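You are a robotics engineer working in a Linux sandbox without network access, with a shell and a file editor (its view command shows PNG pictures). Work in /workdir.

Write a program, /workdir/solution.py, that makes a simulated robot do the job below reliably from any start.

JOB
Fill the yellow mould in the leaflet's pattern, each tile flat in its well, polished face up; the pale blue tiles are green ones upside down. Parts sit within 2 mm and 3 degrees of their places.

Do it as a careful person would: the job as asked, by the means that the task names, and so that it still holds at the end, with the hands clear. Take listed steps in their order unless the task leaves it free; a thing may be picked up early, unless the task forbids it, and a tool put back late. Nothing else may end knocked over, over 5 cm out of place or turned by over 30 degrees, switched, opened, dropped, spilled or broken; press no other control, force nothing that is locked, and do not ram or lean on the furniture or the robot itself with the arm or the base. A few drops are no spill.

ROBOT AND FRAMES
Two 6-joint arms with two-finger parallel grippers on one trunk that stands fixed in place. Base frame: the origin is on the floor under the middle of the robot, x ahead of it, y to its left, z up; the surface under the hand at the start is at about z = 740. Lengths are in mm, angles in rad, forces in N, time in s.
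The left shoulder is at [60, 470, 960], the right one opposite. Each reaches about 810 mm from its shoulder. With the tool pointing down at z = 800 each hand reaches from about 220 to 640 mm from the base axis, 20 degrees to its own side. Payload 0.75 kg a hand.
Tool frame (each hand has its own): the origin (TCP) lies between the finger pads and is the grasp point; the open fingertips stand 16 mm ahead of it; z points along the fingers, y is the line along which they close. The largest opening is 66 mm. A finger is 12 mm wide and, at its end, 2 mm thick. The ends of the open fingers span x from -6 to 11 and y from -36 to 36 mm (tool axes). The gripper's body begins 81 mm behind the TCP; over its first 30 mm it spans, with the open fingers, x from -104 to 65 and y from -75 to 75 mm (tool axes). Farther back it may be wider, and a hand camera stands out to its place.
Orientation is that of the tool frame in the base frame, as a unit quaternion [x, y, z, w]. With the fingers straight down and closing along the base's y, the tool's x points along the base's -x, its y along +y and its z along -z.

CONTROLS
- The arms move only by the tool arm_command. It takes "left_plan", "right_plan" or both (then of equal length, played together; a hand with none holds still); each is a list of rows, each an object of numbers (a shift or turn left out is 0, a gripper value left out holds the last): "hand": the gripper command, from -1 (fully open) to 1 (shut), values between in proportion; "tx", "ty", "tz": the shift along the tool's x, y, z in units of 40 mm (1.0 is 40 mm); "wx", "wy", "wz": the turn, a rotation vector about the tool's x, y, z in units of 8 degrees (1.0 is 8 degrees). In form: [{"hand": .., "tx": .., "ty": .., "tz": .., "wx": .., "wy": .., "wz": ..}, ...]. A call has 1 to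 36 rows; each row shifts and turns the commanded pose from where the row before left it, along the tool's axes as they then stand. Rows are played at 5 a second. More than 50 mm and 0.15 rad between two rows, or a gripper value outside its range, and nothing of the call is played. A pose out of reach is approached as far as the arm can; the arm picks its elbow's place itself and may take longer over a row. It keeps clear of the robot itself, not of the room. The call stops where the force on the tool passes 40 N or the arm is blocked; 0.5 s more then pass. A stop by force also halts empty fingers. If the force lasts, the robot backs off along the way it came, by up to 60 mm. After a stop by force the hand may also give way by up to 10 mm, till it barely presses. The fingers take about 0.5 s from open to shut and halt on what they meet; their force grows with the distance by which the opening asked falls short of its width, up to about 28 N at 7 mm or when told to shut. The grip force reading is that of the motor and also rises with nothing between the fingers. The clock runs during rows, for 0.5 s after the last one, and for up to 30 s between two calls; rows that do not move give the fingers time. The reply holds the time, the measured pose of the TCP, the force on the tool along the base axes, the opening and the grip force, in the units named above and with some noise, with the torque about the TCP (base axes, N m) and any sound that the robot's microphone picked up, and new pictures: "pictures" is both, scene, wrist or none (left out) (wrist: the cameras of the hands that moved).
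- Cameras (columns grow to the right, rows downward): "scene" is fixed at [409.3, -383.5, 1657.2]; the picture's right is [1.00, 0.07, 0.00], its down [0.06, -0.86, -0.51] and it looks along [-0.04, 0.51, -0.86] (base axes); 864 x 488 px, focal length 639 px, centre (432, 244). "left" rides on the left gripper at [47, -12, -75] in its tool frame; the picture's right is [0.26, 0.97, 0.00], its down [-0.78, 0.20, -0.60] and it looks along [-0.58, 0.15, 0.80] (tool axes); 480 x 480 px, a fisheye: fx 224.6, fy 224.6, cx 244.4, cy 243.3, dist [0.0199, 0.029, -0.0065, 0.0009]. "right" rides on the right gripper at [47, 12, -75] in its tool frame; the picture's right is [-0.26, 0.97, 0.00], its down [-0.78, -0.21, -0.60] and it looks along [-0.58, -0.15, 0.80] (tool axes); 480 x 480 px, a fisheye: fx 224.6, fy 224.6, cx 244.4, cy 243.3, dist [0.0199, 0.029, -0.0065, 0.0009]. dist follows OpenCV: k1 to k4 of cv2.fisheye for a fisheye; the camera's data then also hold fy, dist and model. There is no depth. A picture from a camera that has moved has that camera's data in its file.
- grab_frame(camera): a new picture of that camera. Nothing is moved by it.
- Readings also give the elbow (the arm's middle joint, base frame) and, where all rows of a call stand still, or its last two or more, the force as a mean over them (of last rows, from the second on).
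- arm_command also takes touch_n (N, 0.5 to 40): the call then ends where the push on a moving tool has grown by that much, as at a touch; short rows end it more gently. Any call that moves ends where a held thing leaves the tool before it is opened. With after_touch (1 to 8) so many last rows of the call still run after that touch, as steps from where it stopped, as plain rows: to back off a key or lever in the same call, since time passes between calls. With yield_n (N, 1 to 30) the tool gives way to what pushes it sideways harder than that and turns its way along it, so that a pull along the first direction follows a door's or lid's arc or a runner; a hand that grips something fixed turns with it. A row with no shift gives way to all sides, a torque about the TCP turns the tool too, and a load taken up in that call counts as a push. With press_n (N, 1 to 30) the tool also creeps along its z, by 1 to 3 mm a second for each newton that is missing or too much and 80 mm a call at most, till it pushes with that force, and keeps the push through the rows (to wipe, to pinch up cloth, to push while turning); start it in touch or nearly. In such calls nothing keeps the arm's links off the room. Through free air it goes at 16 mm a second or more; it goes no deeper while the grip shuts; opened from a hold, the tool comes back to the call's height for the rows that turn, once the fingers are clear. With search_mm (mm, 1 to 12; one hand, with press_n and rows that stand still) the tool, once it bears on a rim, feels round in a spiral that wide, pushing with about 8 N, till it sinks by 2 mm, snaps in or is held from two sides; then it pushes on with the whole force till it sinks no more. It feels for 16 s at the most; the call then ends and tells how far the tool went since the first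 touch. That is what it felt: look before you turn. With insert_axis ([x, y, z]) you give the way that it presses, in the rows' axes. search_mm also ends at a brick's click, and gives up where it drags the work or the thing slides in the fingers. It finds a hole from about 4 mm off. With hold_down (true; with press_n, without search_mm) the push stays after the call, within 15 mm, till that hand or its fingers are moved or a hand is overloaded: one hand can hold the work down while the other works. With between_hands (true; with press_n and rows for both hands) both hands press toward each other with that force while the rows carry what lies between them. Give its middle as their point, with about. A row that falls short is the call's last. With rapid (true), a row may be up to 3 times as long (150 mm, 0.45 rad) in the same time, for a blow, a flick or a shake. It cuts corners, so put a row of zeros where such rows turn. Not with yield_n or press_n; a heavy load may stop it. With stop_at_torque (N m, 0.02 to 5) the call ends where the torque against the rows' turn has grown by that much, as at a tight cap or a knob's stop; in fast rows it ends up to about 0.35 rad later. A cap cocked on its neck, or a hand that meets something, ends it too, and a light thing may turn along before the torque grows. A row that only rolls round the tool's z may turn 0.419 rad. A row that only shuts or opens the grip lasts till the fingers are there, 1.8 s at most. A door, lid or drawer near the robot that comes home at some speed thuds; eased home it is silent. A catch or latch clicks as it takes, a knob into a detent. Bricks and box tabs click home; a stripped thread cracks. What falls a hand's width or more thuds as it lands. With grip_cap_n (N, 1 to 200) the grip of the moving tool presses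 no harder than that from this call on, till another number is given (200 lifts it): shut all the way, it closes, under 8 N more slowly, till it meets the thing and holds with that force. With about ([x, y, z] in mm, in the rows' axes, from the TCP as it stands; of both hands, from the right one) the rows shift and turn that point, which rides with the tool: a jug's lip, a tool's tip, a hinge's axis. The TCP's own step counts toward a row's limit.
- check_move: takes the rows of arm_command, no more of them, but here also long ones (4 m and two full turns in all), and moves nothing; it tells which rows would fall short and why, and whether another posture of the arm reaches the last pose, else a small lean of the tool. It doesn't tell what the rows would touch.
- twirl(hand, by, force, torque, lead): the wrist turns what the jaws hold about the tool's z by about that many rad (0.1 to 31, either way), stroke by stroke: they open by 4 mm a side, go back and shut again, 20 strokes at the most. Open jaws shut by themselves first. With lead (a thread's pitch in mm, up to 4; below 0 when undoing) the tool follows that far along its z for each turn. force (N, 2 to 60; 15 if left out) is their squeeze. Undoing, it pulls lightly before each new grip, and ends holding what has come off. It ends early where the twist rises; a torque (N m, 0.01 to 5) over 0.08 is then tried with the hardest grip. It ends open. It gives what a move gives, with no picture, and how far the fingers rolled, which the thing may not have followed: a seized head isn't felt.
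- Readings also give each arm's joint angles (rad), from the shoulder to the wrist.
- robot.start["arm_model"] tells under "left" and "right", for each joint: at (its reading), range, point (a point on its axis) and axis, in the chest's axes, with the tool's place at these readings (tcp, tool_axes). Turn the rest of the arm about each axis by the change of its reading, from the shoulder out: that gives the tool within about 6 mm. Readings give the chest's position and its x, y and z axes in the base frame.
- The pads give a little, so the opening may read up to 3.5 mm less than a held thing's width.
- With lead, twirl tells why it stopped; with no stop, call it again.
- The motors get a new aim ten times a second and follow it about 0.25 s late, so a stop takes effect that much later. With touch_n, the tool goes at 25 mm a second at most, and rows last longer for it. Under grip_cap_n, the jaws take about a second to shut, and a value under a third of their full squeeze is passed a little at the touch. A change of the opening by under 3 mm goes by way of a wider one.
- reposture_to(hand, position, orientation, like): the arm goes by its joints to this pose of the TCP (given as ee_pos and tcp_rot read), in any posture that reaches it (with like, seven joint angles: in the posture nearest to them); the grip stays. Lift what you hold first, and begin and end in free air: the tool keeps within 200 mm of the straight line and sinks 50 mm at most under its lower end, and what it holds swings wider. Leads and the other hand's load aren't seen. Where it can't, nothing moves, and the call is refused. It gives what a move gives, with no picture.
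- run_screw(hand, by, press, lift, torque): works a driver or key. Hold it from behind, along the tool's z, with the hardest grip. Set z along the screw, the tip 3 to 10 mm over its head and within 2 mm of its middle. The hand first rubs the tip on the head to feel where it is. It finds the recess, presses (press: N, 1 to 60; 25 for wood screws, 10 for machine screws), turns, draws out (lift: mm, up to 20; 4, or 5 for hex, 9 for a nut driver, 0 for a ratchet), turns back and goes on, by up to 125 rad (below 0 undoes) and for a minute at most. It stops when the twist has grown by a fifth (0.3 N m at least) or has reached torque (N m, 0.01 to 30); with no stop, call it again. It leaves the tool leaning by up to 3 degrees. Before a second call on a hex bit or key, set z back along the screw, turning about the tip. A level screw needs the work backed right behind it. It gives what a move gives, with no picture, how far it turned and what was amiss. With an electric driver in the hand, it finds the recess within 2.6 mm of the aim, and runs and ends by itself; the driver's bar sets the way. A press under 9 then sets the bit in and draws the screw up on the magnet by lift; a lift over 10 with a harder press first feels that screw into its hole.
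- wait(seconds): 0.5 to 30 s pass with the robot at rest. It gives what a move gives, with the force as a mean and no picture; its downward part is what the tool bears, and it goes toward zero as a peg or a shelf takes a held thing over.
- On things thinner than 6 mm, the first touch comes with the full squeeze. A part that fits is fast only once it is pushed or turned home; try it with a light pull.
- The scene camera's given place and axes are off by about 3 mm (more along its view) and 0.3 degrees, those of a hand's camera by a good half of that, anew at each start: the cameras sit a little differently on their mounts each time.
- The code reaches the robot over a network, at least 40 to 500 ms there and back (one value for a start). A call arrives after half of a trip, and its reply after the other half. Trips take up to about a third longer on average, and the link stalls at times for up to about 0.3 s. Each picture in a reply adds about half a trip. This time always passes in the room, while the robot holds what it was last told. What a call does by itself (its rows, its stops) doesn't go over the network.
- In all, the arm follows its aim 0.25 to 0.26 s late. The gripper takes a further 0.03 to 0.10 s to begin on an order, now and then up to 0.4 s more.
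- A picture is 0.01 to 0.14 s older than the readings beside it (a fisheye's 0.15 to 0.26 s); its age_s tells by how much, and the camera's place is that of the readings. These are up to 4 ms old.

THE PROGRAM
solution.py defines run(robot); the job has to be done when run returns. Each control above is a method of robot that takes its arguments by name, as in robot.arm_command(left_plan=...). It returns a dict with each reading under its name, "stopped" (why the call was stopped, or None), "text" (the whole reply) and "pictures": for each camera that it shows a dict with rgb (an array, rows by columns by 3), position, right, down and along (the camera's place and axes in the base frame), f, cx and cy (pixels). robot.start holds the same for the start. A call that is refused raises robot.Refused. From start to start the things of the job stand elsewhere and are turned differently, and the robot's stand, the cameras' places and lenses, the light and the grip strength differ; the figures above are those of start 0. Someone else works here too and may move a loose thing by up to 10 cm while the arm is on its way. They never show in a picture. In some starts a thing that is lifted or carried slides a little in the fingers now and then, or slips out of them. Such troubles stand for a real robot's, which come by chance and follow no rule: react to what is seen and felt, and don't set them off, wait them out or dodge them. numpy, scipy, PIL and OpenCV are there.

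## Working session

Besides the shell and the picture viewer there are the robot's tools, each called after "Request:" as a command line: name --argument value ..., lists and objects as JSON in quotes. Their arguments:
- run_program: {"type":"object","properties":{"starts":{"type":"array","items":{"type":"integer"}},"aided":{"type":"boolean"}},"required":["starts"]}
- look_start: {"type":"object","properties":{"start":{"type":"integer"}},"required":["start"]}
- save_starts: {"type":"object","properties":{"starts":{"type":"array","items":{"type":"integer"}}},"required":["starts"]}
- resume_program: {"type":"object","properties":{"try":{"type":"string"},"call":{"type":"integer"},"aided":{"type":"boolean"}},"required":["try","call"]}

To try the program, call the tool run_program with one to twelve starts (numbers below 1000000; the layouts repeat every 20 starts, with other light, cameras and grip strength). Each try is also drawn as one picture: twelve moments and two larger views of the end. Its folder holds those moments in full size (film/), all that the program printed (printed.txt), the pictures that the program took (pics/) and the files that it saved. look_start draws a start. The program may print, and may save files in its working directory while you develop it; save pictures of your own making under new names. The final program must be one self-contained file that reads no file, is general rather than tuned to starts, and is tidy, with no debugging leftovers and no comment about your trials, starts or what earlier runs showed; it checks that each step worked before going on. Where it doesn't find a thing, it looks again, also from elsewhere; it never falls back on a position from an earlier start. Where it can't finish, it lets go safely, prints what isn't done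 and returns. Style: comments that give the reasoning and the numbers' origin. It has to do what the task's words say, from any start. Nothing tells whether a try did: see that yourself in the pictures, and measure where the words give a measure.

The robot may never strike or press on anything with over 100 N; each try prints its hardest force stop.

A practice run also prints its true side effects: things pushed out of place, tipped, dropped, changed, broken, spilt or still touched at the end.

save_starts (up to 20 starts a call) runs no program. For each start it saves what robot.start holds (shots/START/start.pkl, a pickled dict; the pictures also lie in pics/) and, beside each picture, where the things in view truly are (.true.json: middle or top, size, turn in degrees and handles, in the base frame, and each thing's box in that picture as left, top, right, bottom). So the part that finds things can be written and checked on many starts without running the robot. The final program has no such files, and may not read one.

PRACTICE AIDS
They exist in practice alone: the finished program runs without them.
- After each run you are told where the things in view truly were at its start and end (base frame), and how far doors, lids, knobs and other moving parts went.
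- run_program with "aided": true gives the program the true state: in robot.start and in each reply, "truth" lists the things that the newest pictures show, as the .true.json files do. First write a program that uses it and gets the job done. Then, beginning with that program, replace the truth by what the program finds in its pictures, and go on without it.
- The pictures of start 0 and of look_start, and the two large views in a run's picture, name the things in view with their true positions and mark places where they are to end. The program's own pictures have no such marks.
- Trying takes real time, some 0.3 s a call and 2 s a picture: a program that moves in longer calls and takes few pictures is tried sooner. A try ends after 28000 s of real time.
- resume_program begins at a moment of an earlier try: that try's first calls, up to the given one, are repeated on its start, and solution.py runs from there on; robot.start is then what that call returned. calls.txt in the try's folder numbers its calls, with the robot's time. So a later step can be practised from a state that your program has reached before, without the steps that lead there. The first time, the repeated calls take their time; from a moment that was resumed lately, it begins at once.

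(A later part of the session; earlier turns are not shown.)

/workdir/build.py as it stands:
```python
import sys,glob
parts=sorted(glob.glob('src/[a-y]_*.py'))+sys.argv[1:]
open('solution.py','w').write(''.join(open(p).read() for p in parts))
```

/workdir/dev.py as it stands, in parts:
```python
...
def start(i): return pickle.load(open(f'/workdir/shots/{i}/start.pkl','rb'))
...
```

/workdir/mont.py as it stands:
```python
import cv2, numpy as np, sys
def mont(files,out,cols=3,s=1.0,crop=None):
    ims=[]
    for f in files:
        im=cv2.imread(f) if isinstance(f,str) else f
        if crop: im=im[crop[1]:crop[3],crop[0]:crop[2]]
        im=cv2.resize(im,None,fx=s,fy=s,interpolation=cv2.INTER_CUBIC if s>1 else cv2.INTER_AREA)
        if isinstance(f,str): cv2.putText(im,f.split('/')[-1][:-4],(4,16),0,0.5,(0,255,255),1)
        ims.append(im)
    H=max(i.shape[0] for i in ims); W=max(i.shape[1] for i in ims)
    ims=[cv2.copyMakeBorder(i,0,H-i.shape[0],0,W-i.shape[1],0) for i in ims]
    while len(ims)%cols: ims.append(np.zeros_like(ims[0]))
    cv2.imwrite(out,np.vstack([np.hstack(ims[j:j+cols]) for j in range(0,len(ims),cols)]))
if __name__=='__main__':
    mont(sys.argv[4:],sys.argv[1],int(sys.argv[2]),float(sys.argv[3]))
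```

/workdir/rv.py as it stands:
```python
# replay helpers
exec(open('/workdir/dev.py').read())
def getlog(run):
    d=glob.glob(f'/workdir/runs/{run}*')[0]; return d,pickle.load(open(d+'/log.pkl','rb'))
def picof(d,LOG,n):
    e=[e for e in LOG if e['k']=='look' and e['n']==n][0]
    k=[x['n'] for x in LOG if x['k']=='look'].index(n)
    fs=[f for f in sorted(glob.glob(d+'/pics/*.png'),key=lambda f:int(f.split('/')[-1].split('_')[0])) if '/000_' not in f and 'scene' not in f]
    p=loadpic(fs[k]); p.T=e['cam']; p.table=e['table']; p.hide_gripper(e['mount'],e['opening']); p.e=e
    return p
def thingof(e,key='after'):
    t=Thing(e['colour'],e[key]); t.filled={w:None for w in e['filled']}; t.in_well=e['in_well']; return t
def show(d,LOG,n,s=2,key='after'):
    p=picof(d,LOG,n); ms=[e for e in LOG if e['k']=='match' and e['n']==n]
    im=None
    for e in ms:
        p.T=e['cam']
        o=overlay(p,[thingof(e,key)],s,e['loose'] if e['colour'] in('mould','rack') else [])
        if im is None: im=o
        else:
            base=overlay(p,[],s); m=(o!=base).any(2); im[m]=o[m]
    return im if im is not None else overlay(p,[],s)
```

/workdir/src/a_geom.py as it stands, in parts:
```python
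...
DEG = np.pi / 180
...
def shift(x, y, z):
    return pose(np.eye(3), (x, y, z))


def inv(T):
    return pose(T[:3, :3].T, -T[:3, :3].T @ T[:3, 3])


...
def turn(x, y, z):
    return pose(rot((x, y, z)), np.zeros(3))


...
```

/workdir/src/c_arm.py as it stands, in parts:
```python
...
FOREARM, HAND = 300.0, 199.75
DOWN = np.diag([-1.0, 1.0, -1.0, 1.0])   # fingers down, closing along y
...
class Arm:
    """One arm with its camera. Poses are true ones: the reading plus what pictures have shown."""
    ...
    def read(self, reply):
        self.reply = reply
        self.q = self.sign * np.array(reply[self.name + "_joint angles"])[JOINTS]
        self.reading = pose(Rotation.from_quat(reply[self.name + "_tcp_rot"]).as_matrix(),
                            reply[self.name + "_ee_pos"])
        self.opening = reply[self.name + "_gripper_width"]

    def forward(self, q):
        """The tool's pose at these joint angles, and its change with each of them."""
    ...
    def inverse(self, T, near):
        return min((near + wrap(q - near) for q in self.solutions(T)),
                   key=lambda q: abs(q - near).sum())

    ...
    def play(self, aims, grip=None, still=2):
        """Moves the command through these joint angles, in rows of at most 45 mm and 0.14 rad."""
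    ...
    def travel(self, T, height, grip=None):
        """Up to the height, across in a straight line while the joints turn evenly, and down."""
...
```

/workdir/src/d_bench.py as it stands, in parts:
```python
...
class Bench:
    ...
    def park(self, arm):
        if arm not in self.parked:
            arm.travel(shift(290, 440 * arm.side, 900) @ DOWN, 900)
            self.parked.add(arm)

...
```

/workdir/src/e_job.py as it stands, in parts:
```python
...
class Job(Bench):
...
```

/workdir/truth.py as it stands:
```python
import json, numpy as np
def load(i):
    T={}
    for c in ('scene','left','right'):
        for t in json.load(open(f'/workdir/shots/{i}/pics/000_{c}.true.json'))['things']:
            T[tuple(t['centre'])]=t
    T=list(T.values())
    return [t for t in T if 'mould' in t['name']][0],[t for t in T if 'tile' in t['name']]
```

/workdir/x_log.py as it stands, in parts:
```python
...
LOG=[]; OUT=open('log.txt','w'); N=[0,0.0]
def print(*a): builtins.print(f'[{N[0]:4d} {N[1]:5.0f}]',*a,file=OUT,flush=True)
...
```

View /workdir/v/a.png

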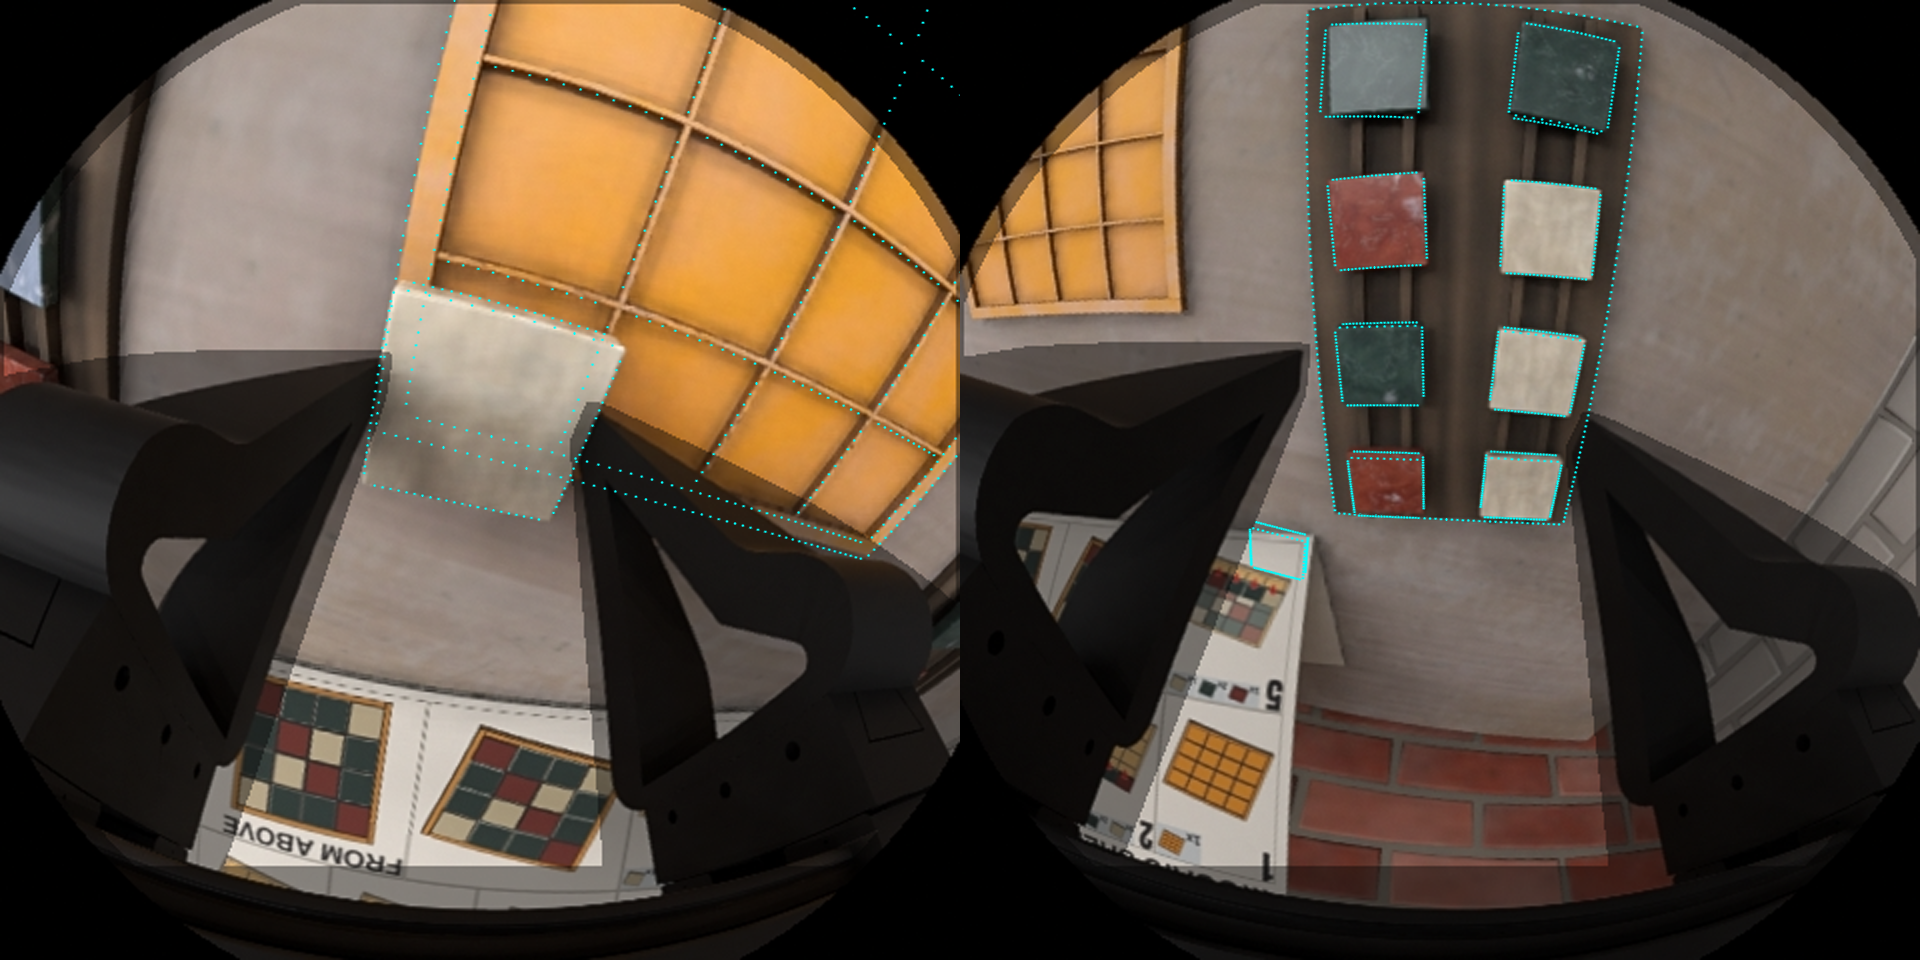

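```bash
cd /workdir && cat > t21.py <<'E'
exec(open('/workdir/rv.py').read())
np.set_printoptions(precision=1, suppress=True, linewidth=200, floatmode='fixed')
d,L=getlog(sys.argv[1]); a,b=int(sys.argv[2]),int(sys.argv[3])
f=lambda v:' '.join(f'{x*1e3:6.1f}' for x in v)
for e in L:
    if e['k']=='play' and 'want' in e and a<=e['n']<=b:
        print(e['n'],'want',f(e['want']-e['q0']),'| got',f(e['q']-e['q0']),'| aim-q',f(e['aim']-e['q']))
print(e['k']); print([e for e in L if e['k']=='play'][20]['lag']*1e3)
E
python3 t21.py 008 10 62
```

```text
12 want    5.6   55.4   -8.3   26.4  -45.2   -4.1 | got    1.0   59.0  -10.0   26.0  -43.0   -9.0 | aim-q    8.4   -2.6  -16.1   27.0    1.5  -12.4
13 want    4.6   -3.6    1.7    0.4   -2.2    4.9 | got    2.0    0.0   -2.0    5.0    0.0    0.0 | aim-q   11.0  -13.5    7.8   22.0   -0.7   -0.3
14 want    2.6   -3.6    3.7   -4.7   -2.2    4.9 | got    5.0    0.0   10.0  -23.0   -7.0   11.0 | aim-q    8.7  -17.1    1.5   24.3    4.1   -6.4
15 want   -2.4   -3.6   -6.3   18.4    4.8   -6.1 | got   -7.0    0.0   -5.0   16.0    5.0   -5.0 | aim-q   -1.4  -20.7  -16.1   26.6    3.9  -13.2
17 want    5.7  -11.2   12.7   -0.4  -13.1    0.0 | got    0.0   -1.0   16.0    3.0  -14.0   -2.0 | aim-q    8.5  -30.9    0.8   23.6    3.5  -11.2
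18 want    5.7  -10.2   -3.3   -3.4    0.9    2.0 | got    6.0   -9.0   -7.0  -13.0    0.0    3.0 | aim-q    8.2  -32.1  -11.2   24.7    3.5   -6.2
19 want   -0.3   -1.2    3.7    9.6    0.9   -1.0 | got    1.0   -4.0    9.0    5.0    0.0    0.0 | aim-q    7.2  -28.1   -2.9   29.4    3.5   -6.2
22 want    0.2  -43.8   -6.5   -0.7   49.8   -0.8 | got    0.0  -42.0   -2.0    0.0   46.0    2.0 | aim-q    7.2  -29.9  -19.3   24.4    7.2   -8.2
26 want   -0.7  -58.2    1.5    0.4   56.1   -1.2 | got    0.0  -58.0    0.0    2.0   59.0   -7.0 | aim-q    1.2  -20.1    4.0    7.7    2.4   -6.4
28 want   -1.7  -61.2  -60.0    0.2  120.9   -0.7 | got  -11.0  -65.0  -56.0    3.0  117.0   -5.0 | aim-q    9.1   -4.1  -18.2  -18.2   10.7   18.7
39 want   65.3 -258.6  546.3 -163.6 -523.9  244.6 | got   59.0 -241.0  539.0 -162.0 -522.0  234.0 | aim-q    6.2  -28.4   17.2    3.7   -6.7    6.8
41 want   10.6  109.0 -142.2  -21.7  106.9   19.8 | got   11.0  108.0 -155.0  -21.0  113.0   23.0 | aim-q    5.7   -1.0    2.5    3.1   -6.5    3.6
42 want   -0.4    1.0   12.8   -0.7   -6.1   -3.2 | got    0.0    2.0    0.0   -4.0   -2.0   -9.0 | aim-q    5.7   -3.0   22.6    7.1  -10.6   -6.4
43 want   -0.4   -1.0   12.8    3.3   -4.1    5.8 | got    0.0    0.0    0.0    6.0    2.0    4.0 | aim-q    5.7   -3.0   35.4   18.9  -16.7    3.3
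44 want   -0.4   -1.0   12.8   -2.7   -6.1    1.8 | got   -2.0   -7.0   14.0   -2.0  -16.0    5.0 | aim-q    7.7    4.0   34.2    6.6   -6.7    0.1
46 want   -7.6   -8.3   25.4   23.5  -19.5  -26.4 | got   -7.0  -18.0   33.0   31.0  -22.0  -26.0 | aim-q   -3.1   -9.9   26.6   14.0   -4.2  -12.6
47 want   -0.6    9.7   -7.6   -7.6    2.5   -0.4 | got    0.0    5.0  -12.0    0.0    7.0  -11.0 | aim-q   -3.1    3.2    0.5   -0.3   -7.9   -1.6
48 want   -0.6    4.7    4.4   -7.6   -4.5   10.6 | got    2.0    0.0    0.0   -9.0    0.0   11.0 | aim-q   -5.1    7.9   28.7    1.1  -12.4    1.1
49 want   -2.6    4.7    4.4    1.4   -4.5   -0.4 | got   -2.0   -3.0    8.0    6.0  -11.0    3.0 | aim-q   -5.7   15.7   25.0   13.2   -5.9   -1.9
51 want   -6.4  -29.9   57.1   11.7  -33.2  -23.1 | got   -5.0  -35.0   70.0   19.0  -42.0  -26.0 | aim-q   -7.1   -9.7   12.1   10.5    2.9   -9.4
52 want   -1.4    5.1  -12.9   -7.3    8.8    2.9 | got   -4.0    0.0   -5.0    0.0    9.0   -2.0 | aim-q   -4.6    3.6   -9.6   -0.1    2.7    6.5
53 want    2.6    5.1   -7.9   -7.3   -0.2    4.9 | got    0.0    5.0  -11.0   -9.0    4.0    9.0 | aim-q    5.6    3.7   -6.5    1.6   -1.3    2.4
55 want   -9.4  -20.4   22.9   31.8    1.4  -41.2 | got   -5.0  -12.0   30.0   39.0   -2.0  -45.0 | aim-q   -6.9  -20.7   11.1    7.0    2.1   -7.1
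56 want   -4.4   -8.5   -7.1   -7.2    3.4    3.8 | got   -9.0   -7.0    0.0    0.0    7.0    0.0 | aim-q   -2.3  -22.1   -8.8   -0.2   -1.5    5.3
57 want    4.6   -1.5   -7.1   -7.2   -3.6    3.8 | got    0.0   -2.0   -9.0  -16.0   -2.0   12.0 | aim-q    7.6  -21.6   -6.9    8.7   -3.1   -2.8
58 want    4.6    0.5    1.9    8.8   -1.6   -8.2 | got    5.0   -1.0    9.0   10.0   -3.0  -10.0 | aim-q    7.1  -20.6    7.5    9.4   -1.8   -7.2
60 want   -4.5   -6.3    5.1   19.6    6.7  -26.3 | got    0.0    0.0    2.0   21.0   14.0  -25.0 | aim-q   -6.9  -26.9   17.8    9.2   -9.1  -10.3
61 want   -4.5   -6.3    3.1   -1.4   -7.3   -1.3 | got   -7.0   -9.0    9.0   -3.0  -11.0   -7.0 | aim-q   -4.4  -24.3   11.9    9.5   -5.4   -4.6
match
[[ -0.2  -5.9 -16.2  -5.0   3.4   6.7]
 [  2.8  10.3   2.7  -7.0   7.2   5.8]]
```

```bash
cd /workdir && cat > t22.py <<'E'
exec(open('/workdir/rv.py').read())
np.set_printoptions(precision=1, suppress=True, linewidth=200, floatmode='fixed')
d,L=getlog('008')
class R: start=start(0)
A={n:Arm(R,n) for n in('left','right')}
f=lambda v:' '.join(f'{x*1e3:6.1f}' for x in v)
for e in L:
    if e['k']=='look' and e['n']<70:
        a=A[e['arm']]; print(e['n'],e['arm'][0],f(a.inverse(e['reading'],e['q'])-e['q']),' q',f(e['q']))
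print(R.start['left_joint angles'],R.start['arm_model']['left']['at'],R.start['left_ee_pos'],R.start['left_tcp_rot'],R.start['arm_model']['left']['tcp'])
for e in L:
    if e['k']=='play' and 'want' not in e: print(e['n'],e['arm'][0],'dq',f(e['q']-e['q0']),'| aim-q',f(e['aim']-e['q']))
E
python3 t22.py; grep -n "lag\|ahead" e4.py | head -20
```

```text
3 l   -0.2   -1.5   -0.2   -0.3   -1.6   -2.8  q -630.0  325.0 1573.0    2.0 1248.0 -632.0
6 r    0.6    2.1   -0.2   -0.6    0.3    0.9  q  810.0  675.0  993.0   -2.0 1480.0  806.0
9 l    0.3   -0.6    1.2   -1.8   -2.3    1.3  q   93.0  225.0 1735.0  -35.0 1185.0  122.0
11 l    0.1   -0.3    0.9    0.9   -0.9   -1.0  q  201.0  768.0 1260.0  -24.0 1108.0   12.0
16 l    1.0   -2.2    2.5   -0.2   -3.7   -0.3  q  202.0  827.0 1253.0   -0.0 1063.0    9.0
20 l   -0.7    0.4    1.9    1.5   -3.5   -2.3  q  209.0  813.0 1271.0   -5.0 1049.0   10.0
24 l   -1.1   -0.4    2.2   -0.4   -2.7   -1.1  q -642.0  782.0 1260.0   -2.0  977.0 -733.0
30 l    0.4   -1.7    1.4    1.0   -0.7   -0.2  q -634.0  311.0 1580.0   10.0 1227.0 -621.0
33 r   -0.5   -1.1    1.8    0.1   -0.5    1.9  q  803.0  702.0  935.0   -7.0 1520.0  787.0
36 l   -0.6   -0.5    1.6    0.1   -1.5   -0.9  q   91.0  218.0 1723.0   -2.0 1183.0  110.0
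38 l   -1.0   -1.5    3.2   -1.0   -3.1    0.7  q -642.0 1025.0  763.0   -7.0 1456.0 -833.0
40 l    1.1    0.2   -0.0   -0.9   -1.0   -0.5  q -583.0  784.0 1302.0 -169.0  934.0 -599.0
45 l    0.8    0.2   -1.7   -1.0    1.0   -0.6  q -574.0  887.0 1161.0 -190.0 1031.0 -576.0
50 l   -0.3    0.3    0.8   -0.4   -0.6   -2.5  q -581.0  871.0 1190.0 -162.0 1005.0 -599.0
54 l   -0.6   -0.5    0.8    0.7   -1.4   -1.0  q -590.0  841.0 1244.0 -152.0  976.0 -618.0
59 l   -0.3    0.3   -0.0    0.8   -1.0   -1.9  q -599.0  819.0 1274.0 -119.0  976.0 -661.0
62 l   -0.4   -1.1    1.9    0.5   -3.1   -2.3  q -606.0  810.0 1285.0 -101.0  979.0 -693.0
69 l   -0.6   -0.6    2.4    1.5   -2.8   -2.8  q -632.0  307.0 1590.0   -7.0 1222.0 -618.0
[0.897, 0.255, 0.0, 1.276, 0.002, 1.632, 0.894] [0.89727, 0.25552, 0.0, 1.27618, 0.00209, 1.63206, 0.89413] [327.2, 134.4, 1047.4] [0.001, 1.0, 0.008, -0.007] [327.2, 134.6, 87.2]
1 r dq -768.0 -497.0 1098.0   26.0 -630.0 -776.0 | aim-q   -3.7   -3.8   -4.5  -20.0    6.8   10.3
2 l dq  267.0   70.0  297.0    4.0 -384.0  262.0 | aim-q    5.1   10.3    5.3    4.0   -3.9    8.1
4 l dq  508.0 -601.0  853.0  -42.0 -283.0  550.0 | aim-q    3.2   -4.7    0.6   17.8    6.9   -8.0
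5 r dq  683.0  942.0 -1433.0  -28.0  504.0  694.0 | aim-q   -0.4   11.5  -19.4   -4.0    4.5    4.6
7 r dq -684.0 -925.0 1410.0    2.0 -490.0 -689.0 | aim-q    4.5   -6.3    2.6  -15.2    4.8   11.7
8 l dq  215.0  501.0 -691.0    5.0  220.0  204.0 | aim-q   -1.1    1.1  -14.8   24.2    3.8  -10.3
10 l dq  108.0  543.0 -475.0   11.0  -77.0 -110.0 | aim-q    3.8   -3.3  -17.8   26.6    5.8  -17.3
21 l dq    0.0    0.0    0.0    5.0    3.0    0.0 | aim-q    7.2  -28.1   -2.9   24.4    0.5   -6.2
23 l dq -851.0   11.0   -9.0   -2.0 -121.0 -745.0 | aim-q    1.2    7.5   -2.5    9.7    8.0   -8.4
25 l dq    0.0    2.0    2.0    0.0    4.0   -4.0 | aim-q    1.2    5.5   -4.5    9.7    4.0   -4.4
27 r dq   -2.0   -3.0    6.0    0.0   -2.0   -2.0 | aim-q    6.5   -3.3   -3.4  -15.2    6.8   13.7
29 l dq    8.0 -415.0  318.0   10.0  187.0  123.0 | aim-q    3.8  -15.3    4.4    4.7    2.9    5.0
31 l dq  505.0 -587.0  841.0  -13.0 -253.0  528.0 | aim-q    3.4   -4.1    1.2   18.2    1.2  -12.4
32 r dq  690.0 1020.0 -1418.0  -10.0  415.0  677.0 | aim-q    1.5    3.8   -0.6    0.3   -6.7    5.7
34 r dq -669.0 -950.0 1465.0    5.0 -520.0 -665.0 | aim-q    1.3   -4.5    5.1  -13.4   -3.0   11.9
35 l dq  220.0  494.0 -698.0    1.0  209.0  203.0 | aim-q   -3.3   -1.4   -5.7   22.2   -4.2   -9.6
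37 l dq -733.0  807.0 -960.0   -5.0  273.0 -943.0 | aim-q   -2.5   -2.9    9.9    5.3   -4.8   -3.7
63 l dq    0.0   -4.0    7.0    3.0    0.0   -3.0 | aim-q   -4.4  -20.3    4.9    6.5   -5.4   -1.6
64 l dq   -1.0   -1.0    0.0    0.0   -5.0   -2.0 | aim-q   -3.4  -19.3    4.9    6.5   -0.4    0.4
66 r dq   -3.0   -3.0    7.0    0.0   -2.0   -2.0 | aim-q    4.3   -1.5   -1.9  -13.4   -1.0   13.9
68 l dq  -26.0 -438.0  286.0   87.0  196.0   80.0 | aim-q   -5.6  -12.5    7.2    9.3   -0.9    4.9
70 l dq  499.0 -576.0  841.0   -3.0 -267.0  519.0 | aim-q    7.7   -9.3   -2.8   14.6   13.1   -4.1
71 r dq  684.0 1017.0 -1417.0   -8.0  405.0  671.0 | aim-q    2.8    0.9    3.2   -1.2   -5.2    8.6
73 r dq -665.0 -951.0 1471.0    7.0 -522.0 -660.0 | aim-q    5.6   -3.4    1.7  -17.0   -1.8   12.1
74 l dq  227.0  473.0 -672.0   -6.0  211.0  216.0 | aim-q   -0.9    7.0  -21.3   23.6    4.4   -7.9
76 l dq -642.0  656.0 -642.0 -193.0   73.0 -709.0 | aim-q   -0.6    3.3   -5.7    7.1   -3.4   -2.7
```

```bash
cd /workdir && python3 - <<'E'
exec(open('/workdir/dev.py').read())
for i in range(0,20,2):
    s=start(i)
    print(i,[ (np.round(s[n+'_ee_pos']).tolist(), round((sum(np.array(s['arm_model'][n]['at'])[[1,3,5]])-np.pi)*1e3,1), round((s['arm_model'][n]['at'][0]-s['arm_model'][n]['at'][6])*1e3,1), round(s['arm_model'][n]['at'][4]*1e3,1)) for n in('left','right')])
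E
cat > e6.py <<'E'

def _run(robot):
    job=Job(robot); arm=job.left; rng=np.random.default_rng(1)
    job.park(job.right)
    for (x,y,z,lean) in ((380,230,800,0),(560,170,800,-10),(400,500,800,0)):
        arm.travel(shift(x,y,z)@DOWN@turn(0,lean*DEG,0),830)
        base=arm.aim.copy()
        for k in range(30):
            d=rng.normal(size=6)*np.array([10,16,16,10,10,10])*1e-3
            aim=base+d if k%3==0 else arm.aim+d*0.6
            arm.play([aim]); LOG[-1].update(exp=(x,k),reading=arm.reading)
            if k%10==9:
                arm.read(robot.wait(seconds=3)); LOG.append(dict(k='wait',q=arm.q,reading=arm.reading))
E
python3 build.py x_log.py e6.py
```

```text
0 [([327.0, 134.0, 1047.0], np.float64(22.2), 3.1, 2.1), ([324.0, -141.0, 1043.0], np.float64(22.5), 6.1, 0.7)]
2 [([285.0, 49.0, 1065.0], np.float64(24.6), 5.1, 0.5), ([440.0, -406.0, 1016.0], np.float64(19.9), 3.2, -0.3)]
4 [([342.0, 87.0, 1022.0], np.float64(24.1), 5.4, 1.4), ([403.0, -300.0, 1069.0], np.float64(21.6), 3.5, -0.7)]
6 [([286.0, 46.0, 1053.0], np.float64(22.7), 5.8, 1.2), ([366.0, -266.0, 1025.0], np.float64(21.8), 4.2, 1.4)]
8 [([345.0, 77.0, 978.0], np.float64(24.3), 4.2, 0.5), ([304.0, -181.0, 1067.0], np.float64(21.3), 3.5, 1.4)]
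10 [([345.0, 77.0, 1029.0], np.float64(24.1), 3.5, 0.2), ([375.0, -329.0, 995.0], np.float64(20.4), 4.4, 0.7)]
12 [([275.0, 91.0, 1054.0], np.float64(24.1), 4.9, -0.2), ([272.0, -97.0, 1074.0], np.float64(20.6), 5.1, 1.2)]
14 [([270.0, 105.0, 1064.0], np.float64(22.5), 2.4, 0.9), ([272.0, -99.0, 1069.0], np.float64(21.8), 4.7, 1.1)]
16 [([333.0, 119.0, 1037.0], np.float64(22.5), 4.7, 0.0), ([327.0, -133.0, 1022.0], np.float64(22.0), 5.9, 0.2)]
18 [([344.0, 78.0, 990.0], np.float64(24.4), 5.4, 0.2), ([364.0, -204.0, 1032.0], np.float64(20.1), 7.3, 2.1)]
```

Request:
run_program --starts '[0,7]'

```text
start 0: the program ran to its end; ended at 149 s after 103 calls; force stops 0; side effects: none; picture: runs/009_start0/film.png
truly, at the start (base frame, mm): sample mould middle [412.0, 215.0, 744.0], turned 7.0 degrees; red mosaic tile middle [588.0, 491.0, 760.0], turned -76.0 degrees; green mosaic tile middle [355.0, 435.0, 760.0], turned -75.0 degrees; green mosaic tile middle [493.0, -27.0, 760.0], turned -99.0 degrees; cream mosaic tile middle [491.0, 558.0, 760.0], turned -79.0 degrees; green mosaic tile middle [335.0, 522.0, 760.0], turned -82.0 degrees; red mosaic tile middle [572.0, -41.0, 760.0], turned -94.0 degrees; cream mosaic tile middle [413.0, 539.0, 760.0], turned -76.0 degrees; green mosaic tile middle [510.0, 472.0, 760.0], turned -75.0 degrees; green mosaic tile middle [322.0, -93.0, 760.0], turned -97.0 degrees; cream mosaic tile middle [414.0, -16.0, 760.0], turned -96.0 degrees; red mosaic tile middle [433.0, 454.0, 760.0], turned -74.0 degrees; green mosaic tile middle [401.0, -103.0, 760.0], turned -100.0 degrees; cream mosaic tile middle [569.0, 576.0, 760.0], turned -78.0 degrees; green mosaic tile middle [334.0, -6.0, 760.0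], turned -96.0 degrees; green mosaic tile middle [481.0, -114.0, 760.0], turned -97.0 degrees
truly, at the end (base frame, mm): sample mould middle [412.0, 215.0, 744.0], turned 7.0 degrees; red mosaic tile middle [588.0, 491.0, 760.0], turned -76.0 degrees; green mosaic tile middle [355.0, 435.0, 760.0], turned -75.0 degrees; green mosaic tile middle [493.0, -27.0, 760.0], turned -99.0 degrees; cream mosaic tile middle [491.0, 558.0, 760.0], turned -79.0 degrees; green mosaic tile middle [335.0, 522.0, 760.0], turned -82.0 degrees; red mosaic tile middle [572.0, -41.0, 760.0], turned -94.0 degrees; cream mosaic tile middle [413.0, 539.0, 760.0], turned -76.0 degrees; green mosaic tile middle [510.0, 472.0, 760.0], turned -75.0 degrees; green mosaic tile middle [322.0, -93.0, 760.0], turned -97.0 degrees; cream mosaic tile middle [414.0, -16.0, 760.0], turned -96.0 degrees; red mosaic tile middle [433.0, 454.0, 760.0], turned -74.0 degrees; green mosaic tile middle [401.0, -103.0, 760.0], turned -100.0 degrees; cream mosaic tile middle [569.0, 576.0, 760.0], turned -78.0 degrees; green mosaic tile middle [334.0, -6.0, 760.0], turned -96.0 degrees; green mosaic tile middle [481.0, -114.0, 760.0], turned -97.0 degrees

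start 7: the program ran to its end; ended at 184 s after 103 calls; force stops 0; side effects: none; picture: runs/009_start7/film.png
truly, at the start (base frame, mm): sample mould middle [418.0, 126.0, 744.0], turned 178.0 degrees; red mosaic tile middle [616.0, 327.0, 760.0], turned -87.0 degrees; green mosaic tile middle [376.0, 314.0, 760.0], turned -85.0 degrees; green mosaic tile middle [507.0, -128.0, 760.0], turned -102.0 degrees; cream mosaic tile middle [532.0, 410.0, 760.0], turned -90.0 degrees; green mosaic tile middle [372.0, 403.0, 760.0], turned -92.0 degrees; red mosaic tile middle [585.0, -145.0, 760.0], turned -97.0 degrees; cream mosaic tile middle [452.0, 405.0, 760.0], turned -86.0 degrees; green mosaic tile middle [536.0, 323.0, 760.0], turned -86.0 degrees; green mosaic tile middle [333.0, -185.0, 760.0], turned -100.0 degrees; cream mosaic tile middle [429.0, -113.0, 760.0], turned -99.0 degrees; red mosaic tile middle [456.0, 319.0, 760.0], turned -84.0 degrees; green mosaic tile middle [412.0, -199.0, 760.0], turned -103.0 degrees; cream mosaic tile middle [612.0, 414.0, 760.0], turned -88.0 degrees; green mosaic tile middle [350.0, -99.0, 760.0], turned -99.0 degrees; green mosaic tile middle [491.0, -214.0, 760.0], turned -100.0 degrees
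truly, at the end (base frame, mm): sample mould middle [418.0, 126.0, 744.0], turned 178.0 degrees; red mosaic tile middle [616.0, 327.0, 760.0], turned -87.0 degrees; green mosaic tile middle [376.0, 314.0, 760.0], turned -85.0 degrees; green mosaic tile middle [507.0, -128.0, 760.0], turned -102.0 degrees; cream mosaic tile middle [532.0, 410.0, 760.0], turned -90.0 degrees; green mosaic tile middle [372.0, 403.0, 760.0], turned -92.0 degrees; red mosaic tile middle [585.0, -145.0, 760.0], turned -97.0 degrees; cream mosaic tile middle [452.0, 405.0, 760.0], turned -86.0 degrees; green mosaic tile middle [536.0, 323.0, 760.0], turned -86.0 degrees; green mosaic tile middle [333.0, -185.0, 760.0], turned -100.0 degrees; cream mosaic tile middle [429.0, -113.0, 760.0], turned -99.0 degrees; red mosaic tile middle [456.0, 319.0, 760.0], turned -84.0 degrees; green mosaic tile middle [412.0, -199.0, 760.0], turned -103.0 degrees; cream mosaic tile middle [612.0, 414.0, 760.0], turned -88.0 degrees; green mosaic tile middle [350.0, -99.0, 760.0], turned -99.0 degrees; green mosaic tile middle [491.0, -214.0, 760.0], turned -100.0 degrees
```

```bash
cd /workdir && cat > t23.py <<'E'
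exec(open('/workdir/rv.py').read())
np.set_printoptions(precision=1, suppress=True, linewidth=200, floatmode='fixed')
from scipy.optimize import least_squares
class R: start=start(0)
a=Arm(R,'left')
f=lambda v:' '.join(f'{x*1e3:6.1f}' for x in v)
import matplotlib
E
cat > t23.py <<'E'
exec(open('/workdir/rv.py').read())
np.set_printoptions(precision=1, suppress=True, linewidth=200, floatmode='fixed')
from scipy.optimize import least_squares
class R: start=start(0)
a=Arm(R,'left')
f=lambda v:' '.join(f'{x*1e3:6.1f}' for x in v)
ims=[]
for run in ('009_start0','009_start7'):
  d,L=getlog(run)
  for x in (380,560,400):
    es=[e for e in L if e.get('exp',(0,))[0]==x]
    aim=np.array([e['aim'] for e in es]); 
    for key in ('q','ik'):
        q=np.array([e['q'] if key=='q' else a.inverse(e['reading'],e['q']) for e in es])
        out=[]
        for j in range(6):
            def sim(p):
                c,w=p; cur=q[0,j]; o=[]
                for k in range(1,len(q)):
                    cur=np.clip(cur,aim[k,j]-c-w,aim[k,j]-c+w); o.append(cur-q[k,j])
                return np.array(o)*1e3
            r=min((least_squares(sim,[np.mean(aim[:,j]-q[:,j]),w0],x_scale=1e-3) for w0 in(0.001,0.005,0.01)),key=lambda r:r.cost)
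            out.append(f'c{r.x[0]*1e3:6.1f} w{r.x[1]*1e3:5.1f} s{np.std(r.fun):4.1f}')
        print(run[-1],x,key[0],' | '.join(out))
    row=[]
    for j in range(6):
        im=np.full((300,300,3),255,np.uint8)
        P=np.c_[150+(aim[:,j]-aim[:,j].mean())*3500,150-(q[:,j]-q[:,j].mean())*3500].astype(int)
        cv2.line(im,(0,300),(300,0),(200,200,200))
        for k in range(1,len(P)):
            cv2.line(im,tuple(P[k-1]),tuple(P[k]),(220,220,220)); 
        for k in range(1,len(P)): cv2.circle(im,tuple(P[k]),3,(0,0,255) if aim[k,j]>aim[k-1,j] else (255,0,0),-1)
        cv2.rectangle(im,(0,0),(299,299),0); row.append(im)
    ims.append(np.hstack(row))
  for i,e in enumerate(L):
    if e['k']=='wait': print('wait',f(e['q']-L[i-1]['q']),'|',f(a.inverse(e['reading'],e['q'])-a.inverse(L[i-1]['reading'],e['q'])))
cv2.imwrite('v/a.png',np.vstack(ims[:4]))
E
python3 t23.py
```

```text
0 380 q c   0.6 w  6.1 s 1.6 | c  -1.6 w 12.2 s 1.8 | c  -0.3 w  7.6 s 2.4 | c   7.3 w  1.0 s 2.2 | c  -0.7 w  0.9 s 3.6 | c  -3.9 w  2.3 s 3.0
0 380 i c   1.2 w  5.7 s 1.5 | c  -1.8 w 12.2 s 1.8 | c  -0.3 w  7.3 s 2.5 | c   6.5 w  1.1 s 2.6 | c   0.1 w  0.4 s 3.9 | c  -1.6 w  2.0 s 3.1
0 560 q c  -0.3 w  5.6 s 1.2 | c -11.8 w 11.8 s 2.3 | c   5.1 w  6.6 s 4.8 | c   8.4 w  0.6 s 1.8 | c  -6.1 w  0.2 s 5.3 | c  -3.5 w  2.7 s 2.6
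0 560 i c   0.3 w  5.4 s 1.0 | c -11.8 w 12.0 s 2.2 | c   4.4 w  7.0 s 4.6 | c   7.5 w  0.6 s 1.8 | c  -4.8 w  0.4 s 5.1 | c  -1.8 w  2.8 s 2.5
0 400 q c   1.5 w  6.2 s 1.7 | c  -7.5 w  9.1 s 1.2 | c  -1.4 w  7.1 s 2.3 | c  29.3 w  2.0 s 3.1 | c   1.1 w  2.2 s 2.7 | c -21.3 w  3.8 s 4.0
0 400 i c   2.0 w  6.5 s 1.5 | c  -7.5 w  8.8 s 1.2 | c  -2.1 w  6.5 s 2.5 | c  29.2 w  1.8 s 3.3 | c   3.0 w  2.5 s 2.9 | c -20.2 w  3.6 s 4.4
wait    1.0    0.0    2.0    0.0    0.0    2.0 |    0.3    0.6    1.7    2.2   -1.1   -1.2
wait    0.0   -2.0    0.0    0.0   -2.0    0.0 |    0.5   -1.0    0.0   -0.6   -1.8    1.0
wait   -2.0    0.0    2.0    0.0    0.0    1.0 |   -0.8    1.5   -0.9    0.5    2.2   -1.1
wait    0.0    0.0   -4.0    2.0    0.0    0.0 |    1.1    0.2   -1.9   -2.1    0.3    2.1
wait   -1.0    0.0    0.0    0.0    7.0    0.0 |   -1.2   -1.3    0.3    1.1    6.6   -1.2
wait    0.0    0.0    2.0    0.0   -3.0    0.0 |   -0.8   -0.3    2.7    2.0   -1.2   -1.8
wait   -2.0    0.0    1.0    0.0    0.0    2.0 |   -1.1    1.0    1.1    0.1   -0.1   -1.2
wait    0.0    0.0    2.0    0.0    0.0    0.0 |   -0.5   -0.7    0.8   -0.0   -0.1   -0.5
wait    0.0   -2.0    0.0    2.0    2.0    0.0 |   -0.2    0.2   -2.5    0.5    4.3    1.4
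7 380 q c   0.3 w  5.7 s 1.6 | c   0.6 w 10.7 s 1.6 | c  -1.5 w  6.2 s 2.9 | c  12.2 w  1.0 s 2.4 | c   2.4 w  0.6 s 3.3 | c  -8.6 w  3.9 s 3.1
7 380 i c   0.7 w  5.6 s 1.7 | c   0.5 w 11.0 s 1.3 | c  -1.5 w  6.1 s 3.0 | c  11.7 w  1.0 s 2.7 | c   3.0 w  0.3 s 3.7 | c  -7.4 w  3.6 s 3.5
7 560 q c  -0.8 w  4.7 s 1.8 | c  -7.8 w 12.1 s 2.1 | c  -0.3 w  7.6 s 3.4 | c  13.0 w  2.4 s 2.4 | c  -1.5 w -0.0 s 3.6 | c  -4.4 w  3.6 s 3.4
7 560 i c  -0.6 w  4.5 s 1.7 | c  -7.8 w 12.0 s 2.0 | c  -0.4 w  6.9 s 3.6 | c  11.9 w  2.3 s 2.3 | c  -2.7 w -1.9 s 3.8 | c  -2.9 w  2.8 s 3.1
7 400 q c  -0.8 w  6.0 s 1.4 | c -10.9 w 10.5 s 1.9 | c  -4.4 w  7.3 s 1.7 | c  40.0 w  3.0 s 2.6 | c   6.1 w  2.4 s 3.2 | c -30.2 w  5.8 s 3.6
7 400 i c  -0.3 w  5.9 s 1.7 | c -10.5 w 10.4 s 1.8 | c  -5.3 w  7.1 s 1.8 | c  39.6 w  2.6 s 2.9 | c   7.7 w  2.7 s 3.2 | c -29.1 w  5.3 s 4.0
wait    0.0    0.0    2.0    0.0    0.0    0.0 |    0.4    0.9    0.1    0.5    1.8   -0.0
wait    0.0    0.0   -2.0    0.0    0.0    0.0 |   -0.5   -2.4    0.7    1.1   -2.8   -1.2
wait    0.0    0.0    0.0   -2.0    0.0    0.0 |   -0.2    1.1   -0.1   -1.6    0.6    2.9
wait    2.0    0.0   -3.0    0.0    0.0    0.0 |    0.8   -1.3    2.1   -0.6   -3.7    0.8
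wait    0.0   -2.0    0.0    0.0    0.0    0.0 |   -1.2   -1.1   -1.1    1.3    0.7   -1.6
wait    0.0    0.0    0.0    0.0    2.0   -2.0 |   -0.3    0.0    0.9    0.5    2.1   -0.5
wait    0.0    0.0    2.0   -1.0    0.0    0.0 |   -1.2    1.7   -0.1    0.6    2.4    0.3
wait    0.0   -2.0    2.0    0.0    2.0    0.0 |   -0.5   -1.1    2.0   -0.1   -1.0   -0.4
wait   -2.0    0.0    0.0    0.0    0.0    0.0 |   -0.6   -0.7   -0.9    0.0    1.6   -0.7
```

View /workdir/v/a.png

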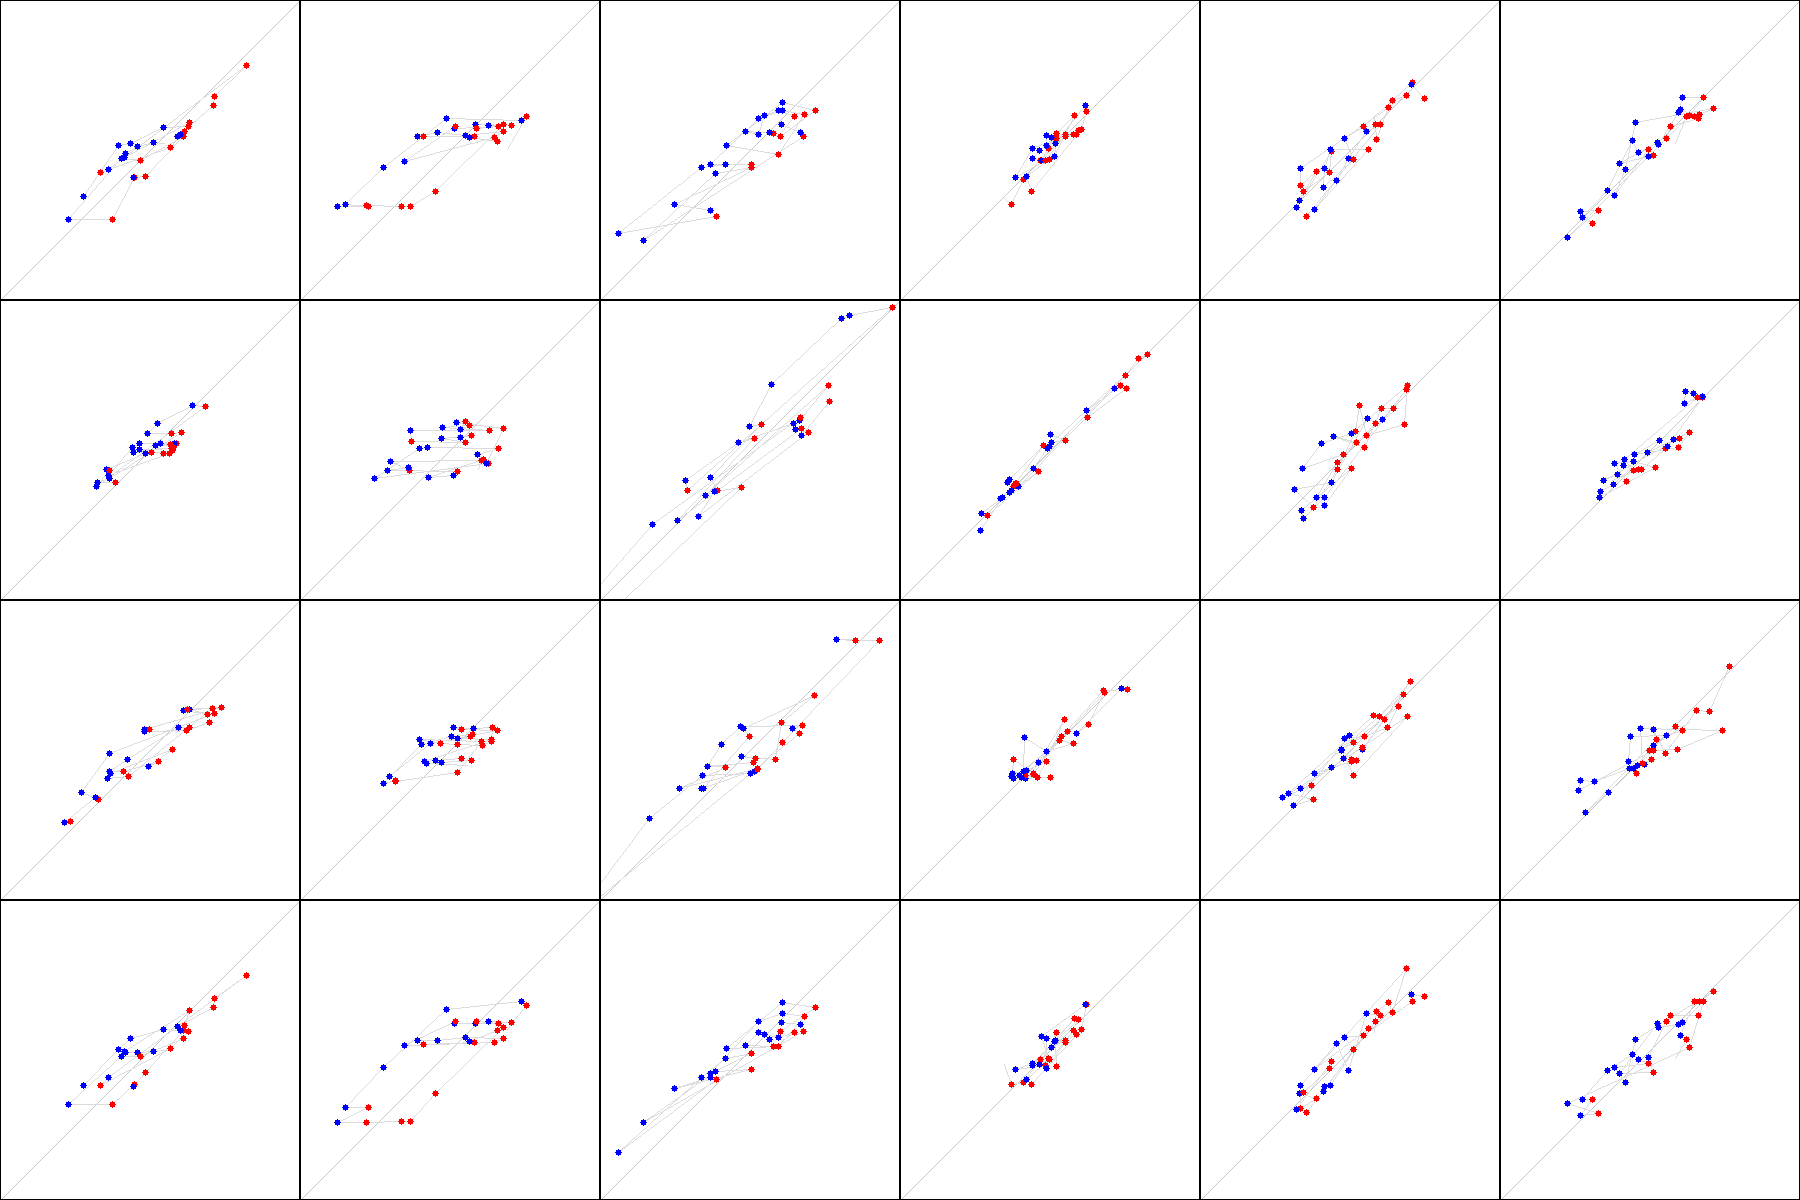

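```bash
cd /workdir && cat > t24.py <<'E'
exec(open('/workdir/rv.py').read())
np.set_printoptions(precision=2, suppress=True, linewidth=200, floatmode='fixed')
from scipy.optimize import least_squares
class R: start=start(0)
a=Arm(R,'left')
f=lambda v:' '.join(f'{x:4.0f}' for x in v)
W=np.array([5.7,11.5,7,1,1,3])*1e-3
RES={}
for run in ('009_start0','009_start7'):
  d,L=getlog(run)
  for x in (380,560,400):
    es=[e for e in L if e.get('exp',(0,))[0]==x]
    aim=np.array([e['aim'] for e in es]); q=np.array([e['q'] for e in es])
    res=[]
    for j in range(6):
        def sim(p):
            c,w=p[0],W[j]; cur=q[0,j]; o=[]
            for k in range(1,len(q)):
                cur=np.clip(cur,aim[k,j]-c-w,aim[k,j]-c+w); o.append(cur-q[k,j])
            return np.array(o)*1e3
        res.append(least_squares(sim,[np.mean(aim[:,j]-q[:,j])],x_scale=1e-3).fun)
    RES[run,x]=np.array(res)
    J=a.forward(q[0])[1]; task=(J@np.array(res)*1e-3); print(run,x,'task std',task[:3].std(1),task[3:].std(1)*1e3)
for j in (2,3,4,5):
    for run in ('009_start0','009_start7'): print(j,f(RES[run,380][j]))
A=np.hstack(list(RES.values())); print(np.corrcoef(A))
print('lag1',[round(np.corrcoef(A[j,1:],A[j,:-1])[0,1],2) for j in range(6)])
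B=np.hstack([RES['009_start0',x] for x in (380,560,400)]);C=np.hstack([RES['009_start7',x] for x in (380,560,400)])
print('between runs',[round(np.corrcoef(B[j],C[j])[0,1],2) for j in range(6)])
E
python3 t24.py
```

```text
009_start0 380 task std [0.94 0.57 0.65] [2.35 3.59 2.63]
009_start0 560 task std [1.02 0.99 1.75] [3.09 4.47 2.24]
009_start0 400 task std [0.73 0.68 0.72] [2.17 2.45 3.25]
009_start7 380 task std [1.10 0.65 0.84] [2.69 3.16 3.34]
009_start7 560 task std [1.01 0.89 1.62] [3.34 3.71 3.06]
009_start7 400 task std [0.66 0.49 0.72] [2.15 3.09 3.84]
2   -3   -3   -3   -0    2    2    2    2    0    0   -1   -0   -1   -3   -3    1    1    1   -2   -7    2    0    0   -2    1    2    4    4    4
2    1    1    1    3    5    5    5   -1   -0   -2    0    1    1   -1    1    3   -2   -2    0   -0   -7   -7   -5    0    0   -2    3    1    1
3    2    1   -0   -1   -2    5    1   -2   -0    4    4    2   -1   -1    1   -1   -4   -3   -0    1   -3   -1    0   -0   -1   -3    2    3   -2
3   -1    1   -1   -2   -3   -0   -0    1    2    4    4    2   -2   -2   -6    1    3   -2    1   -1    1   -4    2    1   -2    5   -1    0    0
4    1    2   -3   -2   -1   -6   -5   -4    1   -4   -0   -6    3    5    3   -0    1    5    8    4   -4    1    3    3   -5   -3   -1   -1    4
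4   -2   -2   -4   -1   -6   -1    3    5   -1   -1   -3   -2    4    5   -1   -4    4   -3   -2   -1    5    3    5   -2   -5   -2    3    1    3
5   -0   -3   -1    0    2   -9    0    4   -0   -4   -4    2    2    2    2    2    5    1   -2   -2   -2    5    4   -3    1   -1    0   -5    3
5    5    4   -3   -1   -2   -4    2   -1    0    0   -2   -3   -3   -3    2   -0   -4    8   -0    5    3   -0    1    1    4    1   -6   -5    0
[[ 1.00  0.11 -0.13 -0.32  0.04  0.40]
 [ 0.11  1.00 -0.19  0.01  0.16  0.21]
 [-0.13 -0.19  1.00 -0.07 -0.57 -0.03]
 [-0.32  0.01 -0.07  1.00 -0.02 -0.43]
 [ 0.04  0.16 -0.57 -0.02  1.00  0.03]
 [ 0.40  0.21 -0.03 -0.43  0.03  1.00]]
lag1 [np.float64(0.39), np.float64(0.55), np.float64(0.23), np.float64(0.11), np.float64(0.24), np.float64(0.24)]
between runs [np.float64(0.06), np.float64(0.5), np.float64(0.21), np.float64(0.19), np.float64(0.32), np.float64(0.28)]
```

```bash
cd /workdir && cat > t25.py <<'E'
exec(open('/workdir/rv.py').read())
np.set_printoptions(precision=1, suppress=True, linewidth=200, floatmode='fixed')
from scipy.optimize import least_squares
W=np.array([5.7,11.5,7,1,1,3])*1e-3
for run,s in (('009_start0',0),('009_start7',7),('008',0)):
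  d,L=getlog(run)
  for name in ('left','right'):
    class R: start=start(s)
    a=Arm(R,name); T0=a.forward(a.aim)[0]; q0=a.aim.copy()
    es=[e for e in L if e['k']=='play' and e['arm']==name and (run!='008' or e['n']<38 or 'want' not in e)]
    if len(es)<6: continue
    def res(p):
        E=a.forward(q0+p[:6]*1e-3)[0]@inv(T0); out=[]
        for e in es:
            aim=a.inverse(E@a.forward(e['aim'])[0],e['aim']); q=e['q']
            T=a.forward(q)[0]; wr=T[:3,3]-HAND*T[:3,2]-a.shoulder; r=np.hypot(*wr[:2]); re=300*np.sin(q[1])+59.55*np.cos(q[1])
            sag=np.array([0,p[6]*r/450+p[7]*re/250,p[8]*(r-re)/300,0,p[9],p[10]])*1e-3
            dq=q-e['q0']; 
            # only joints that clearly ran, in the direction that the last leg of the command had
            m=(abs(dq)>0.006)&(('want' in e) or ('exp' in e))
            out.append(((aim-q-sag-np.sign(dq)*W)*1e3)[m])
        return np.r_[np.concatenate(out),0.1*p]
    r=least_squares(res,np.zeros(11),loss='soft_l1',f_scale=3); print(run,name,len(es),r.x,np.std(r.fun))
E
python3 t25.py
```

```text
009_start0 left 93 [  0.7 -15.8  -6.2  -0.1  -0.8   1.0  -8.8 -11.6 -11.6  -0.3   1.6] 3.4674655859949137
009_start7 left 93 [  0.5 -24.6   3.9  -0.1  -8.0  -1.4  -9.7 -14.4  -5.8  -4.9  -2.3] 3.1875965333213463
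008 left 26 [ -0.8 -16.0  -3.7  -2.8  -4.0   0.5 -12.3  -6.6 -10.6   1.6  -0.6] 1.375133131078698
008 right 10 [-12.1  -7.6   3.6  -0.4  -4.6   3.7   1.0  -0.3  -6.0   4.1   0.0] 0.43735342531393456
```

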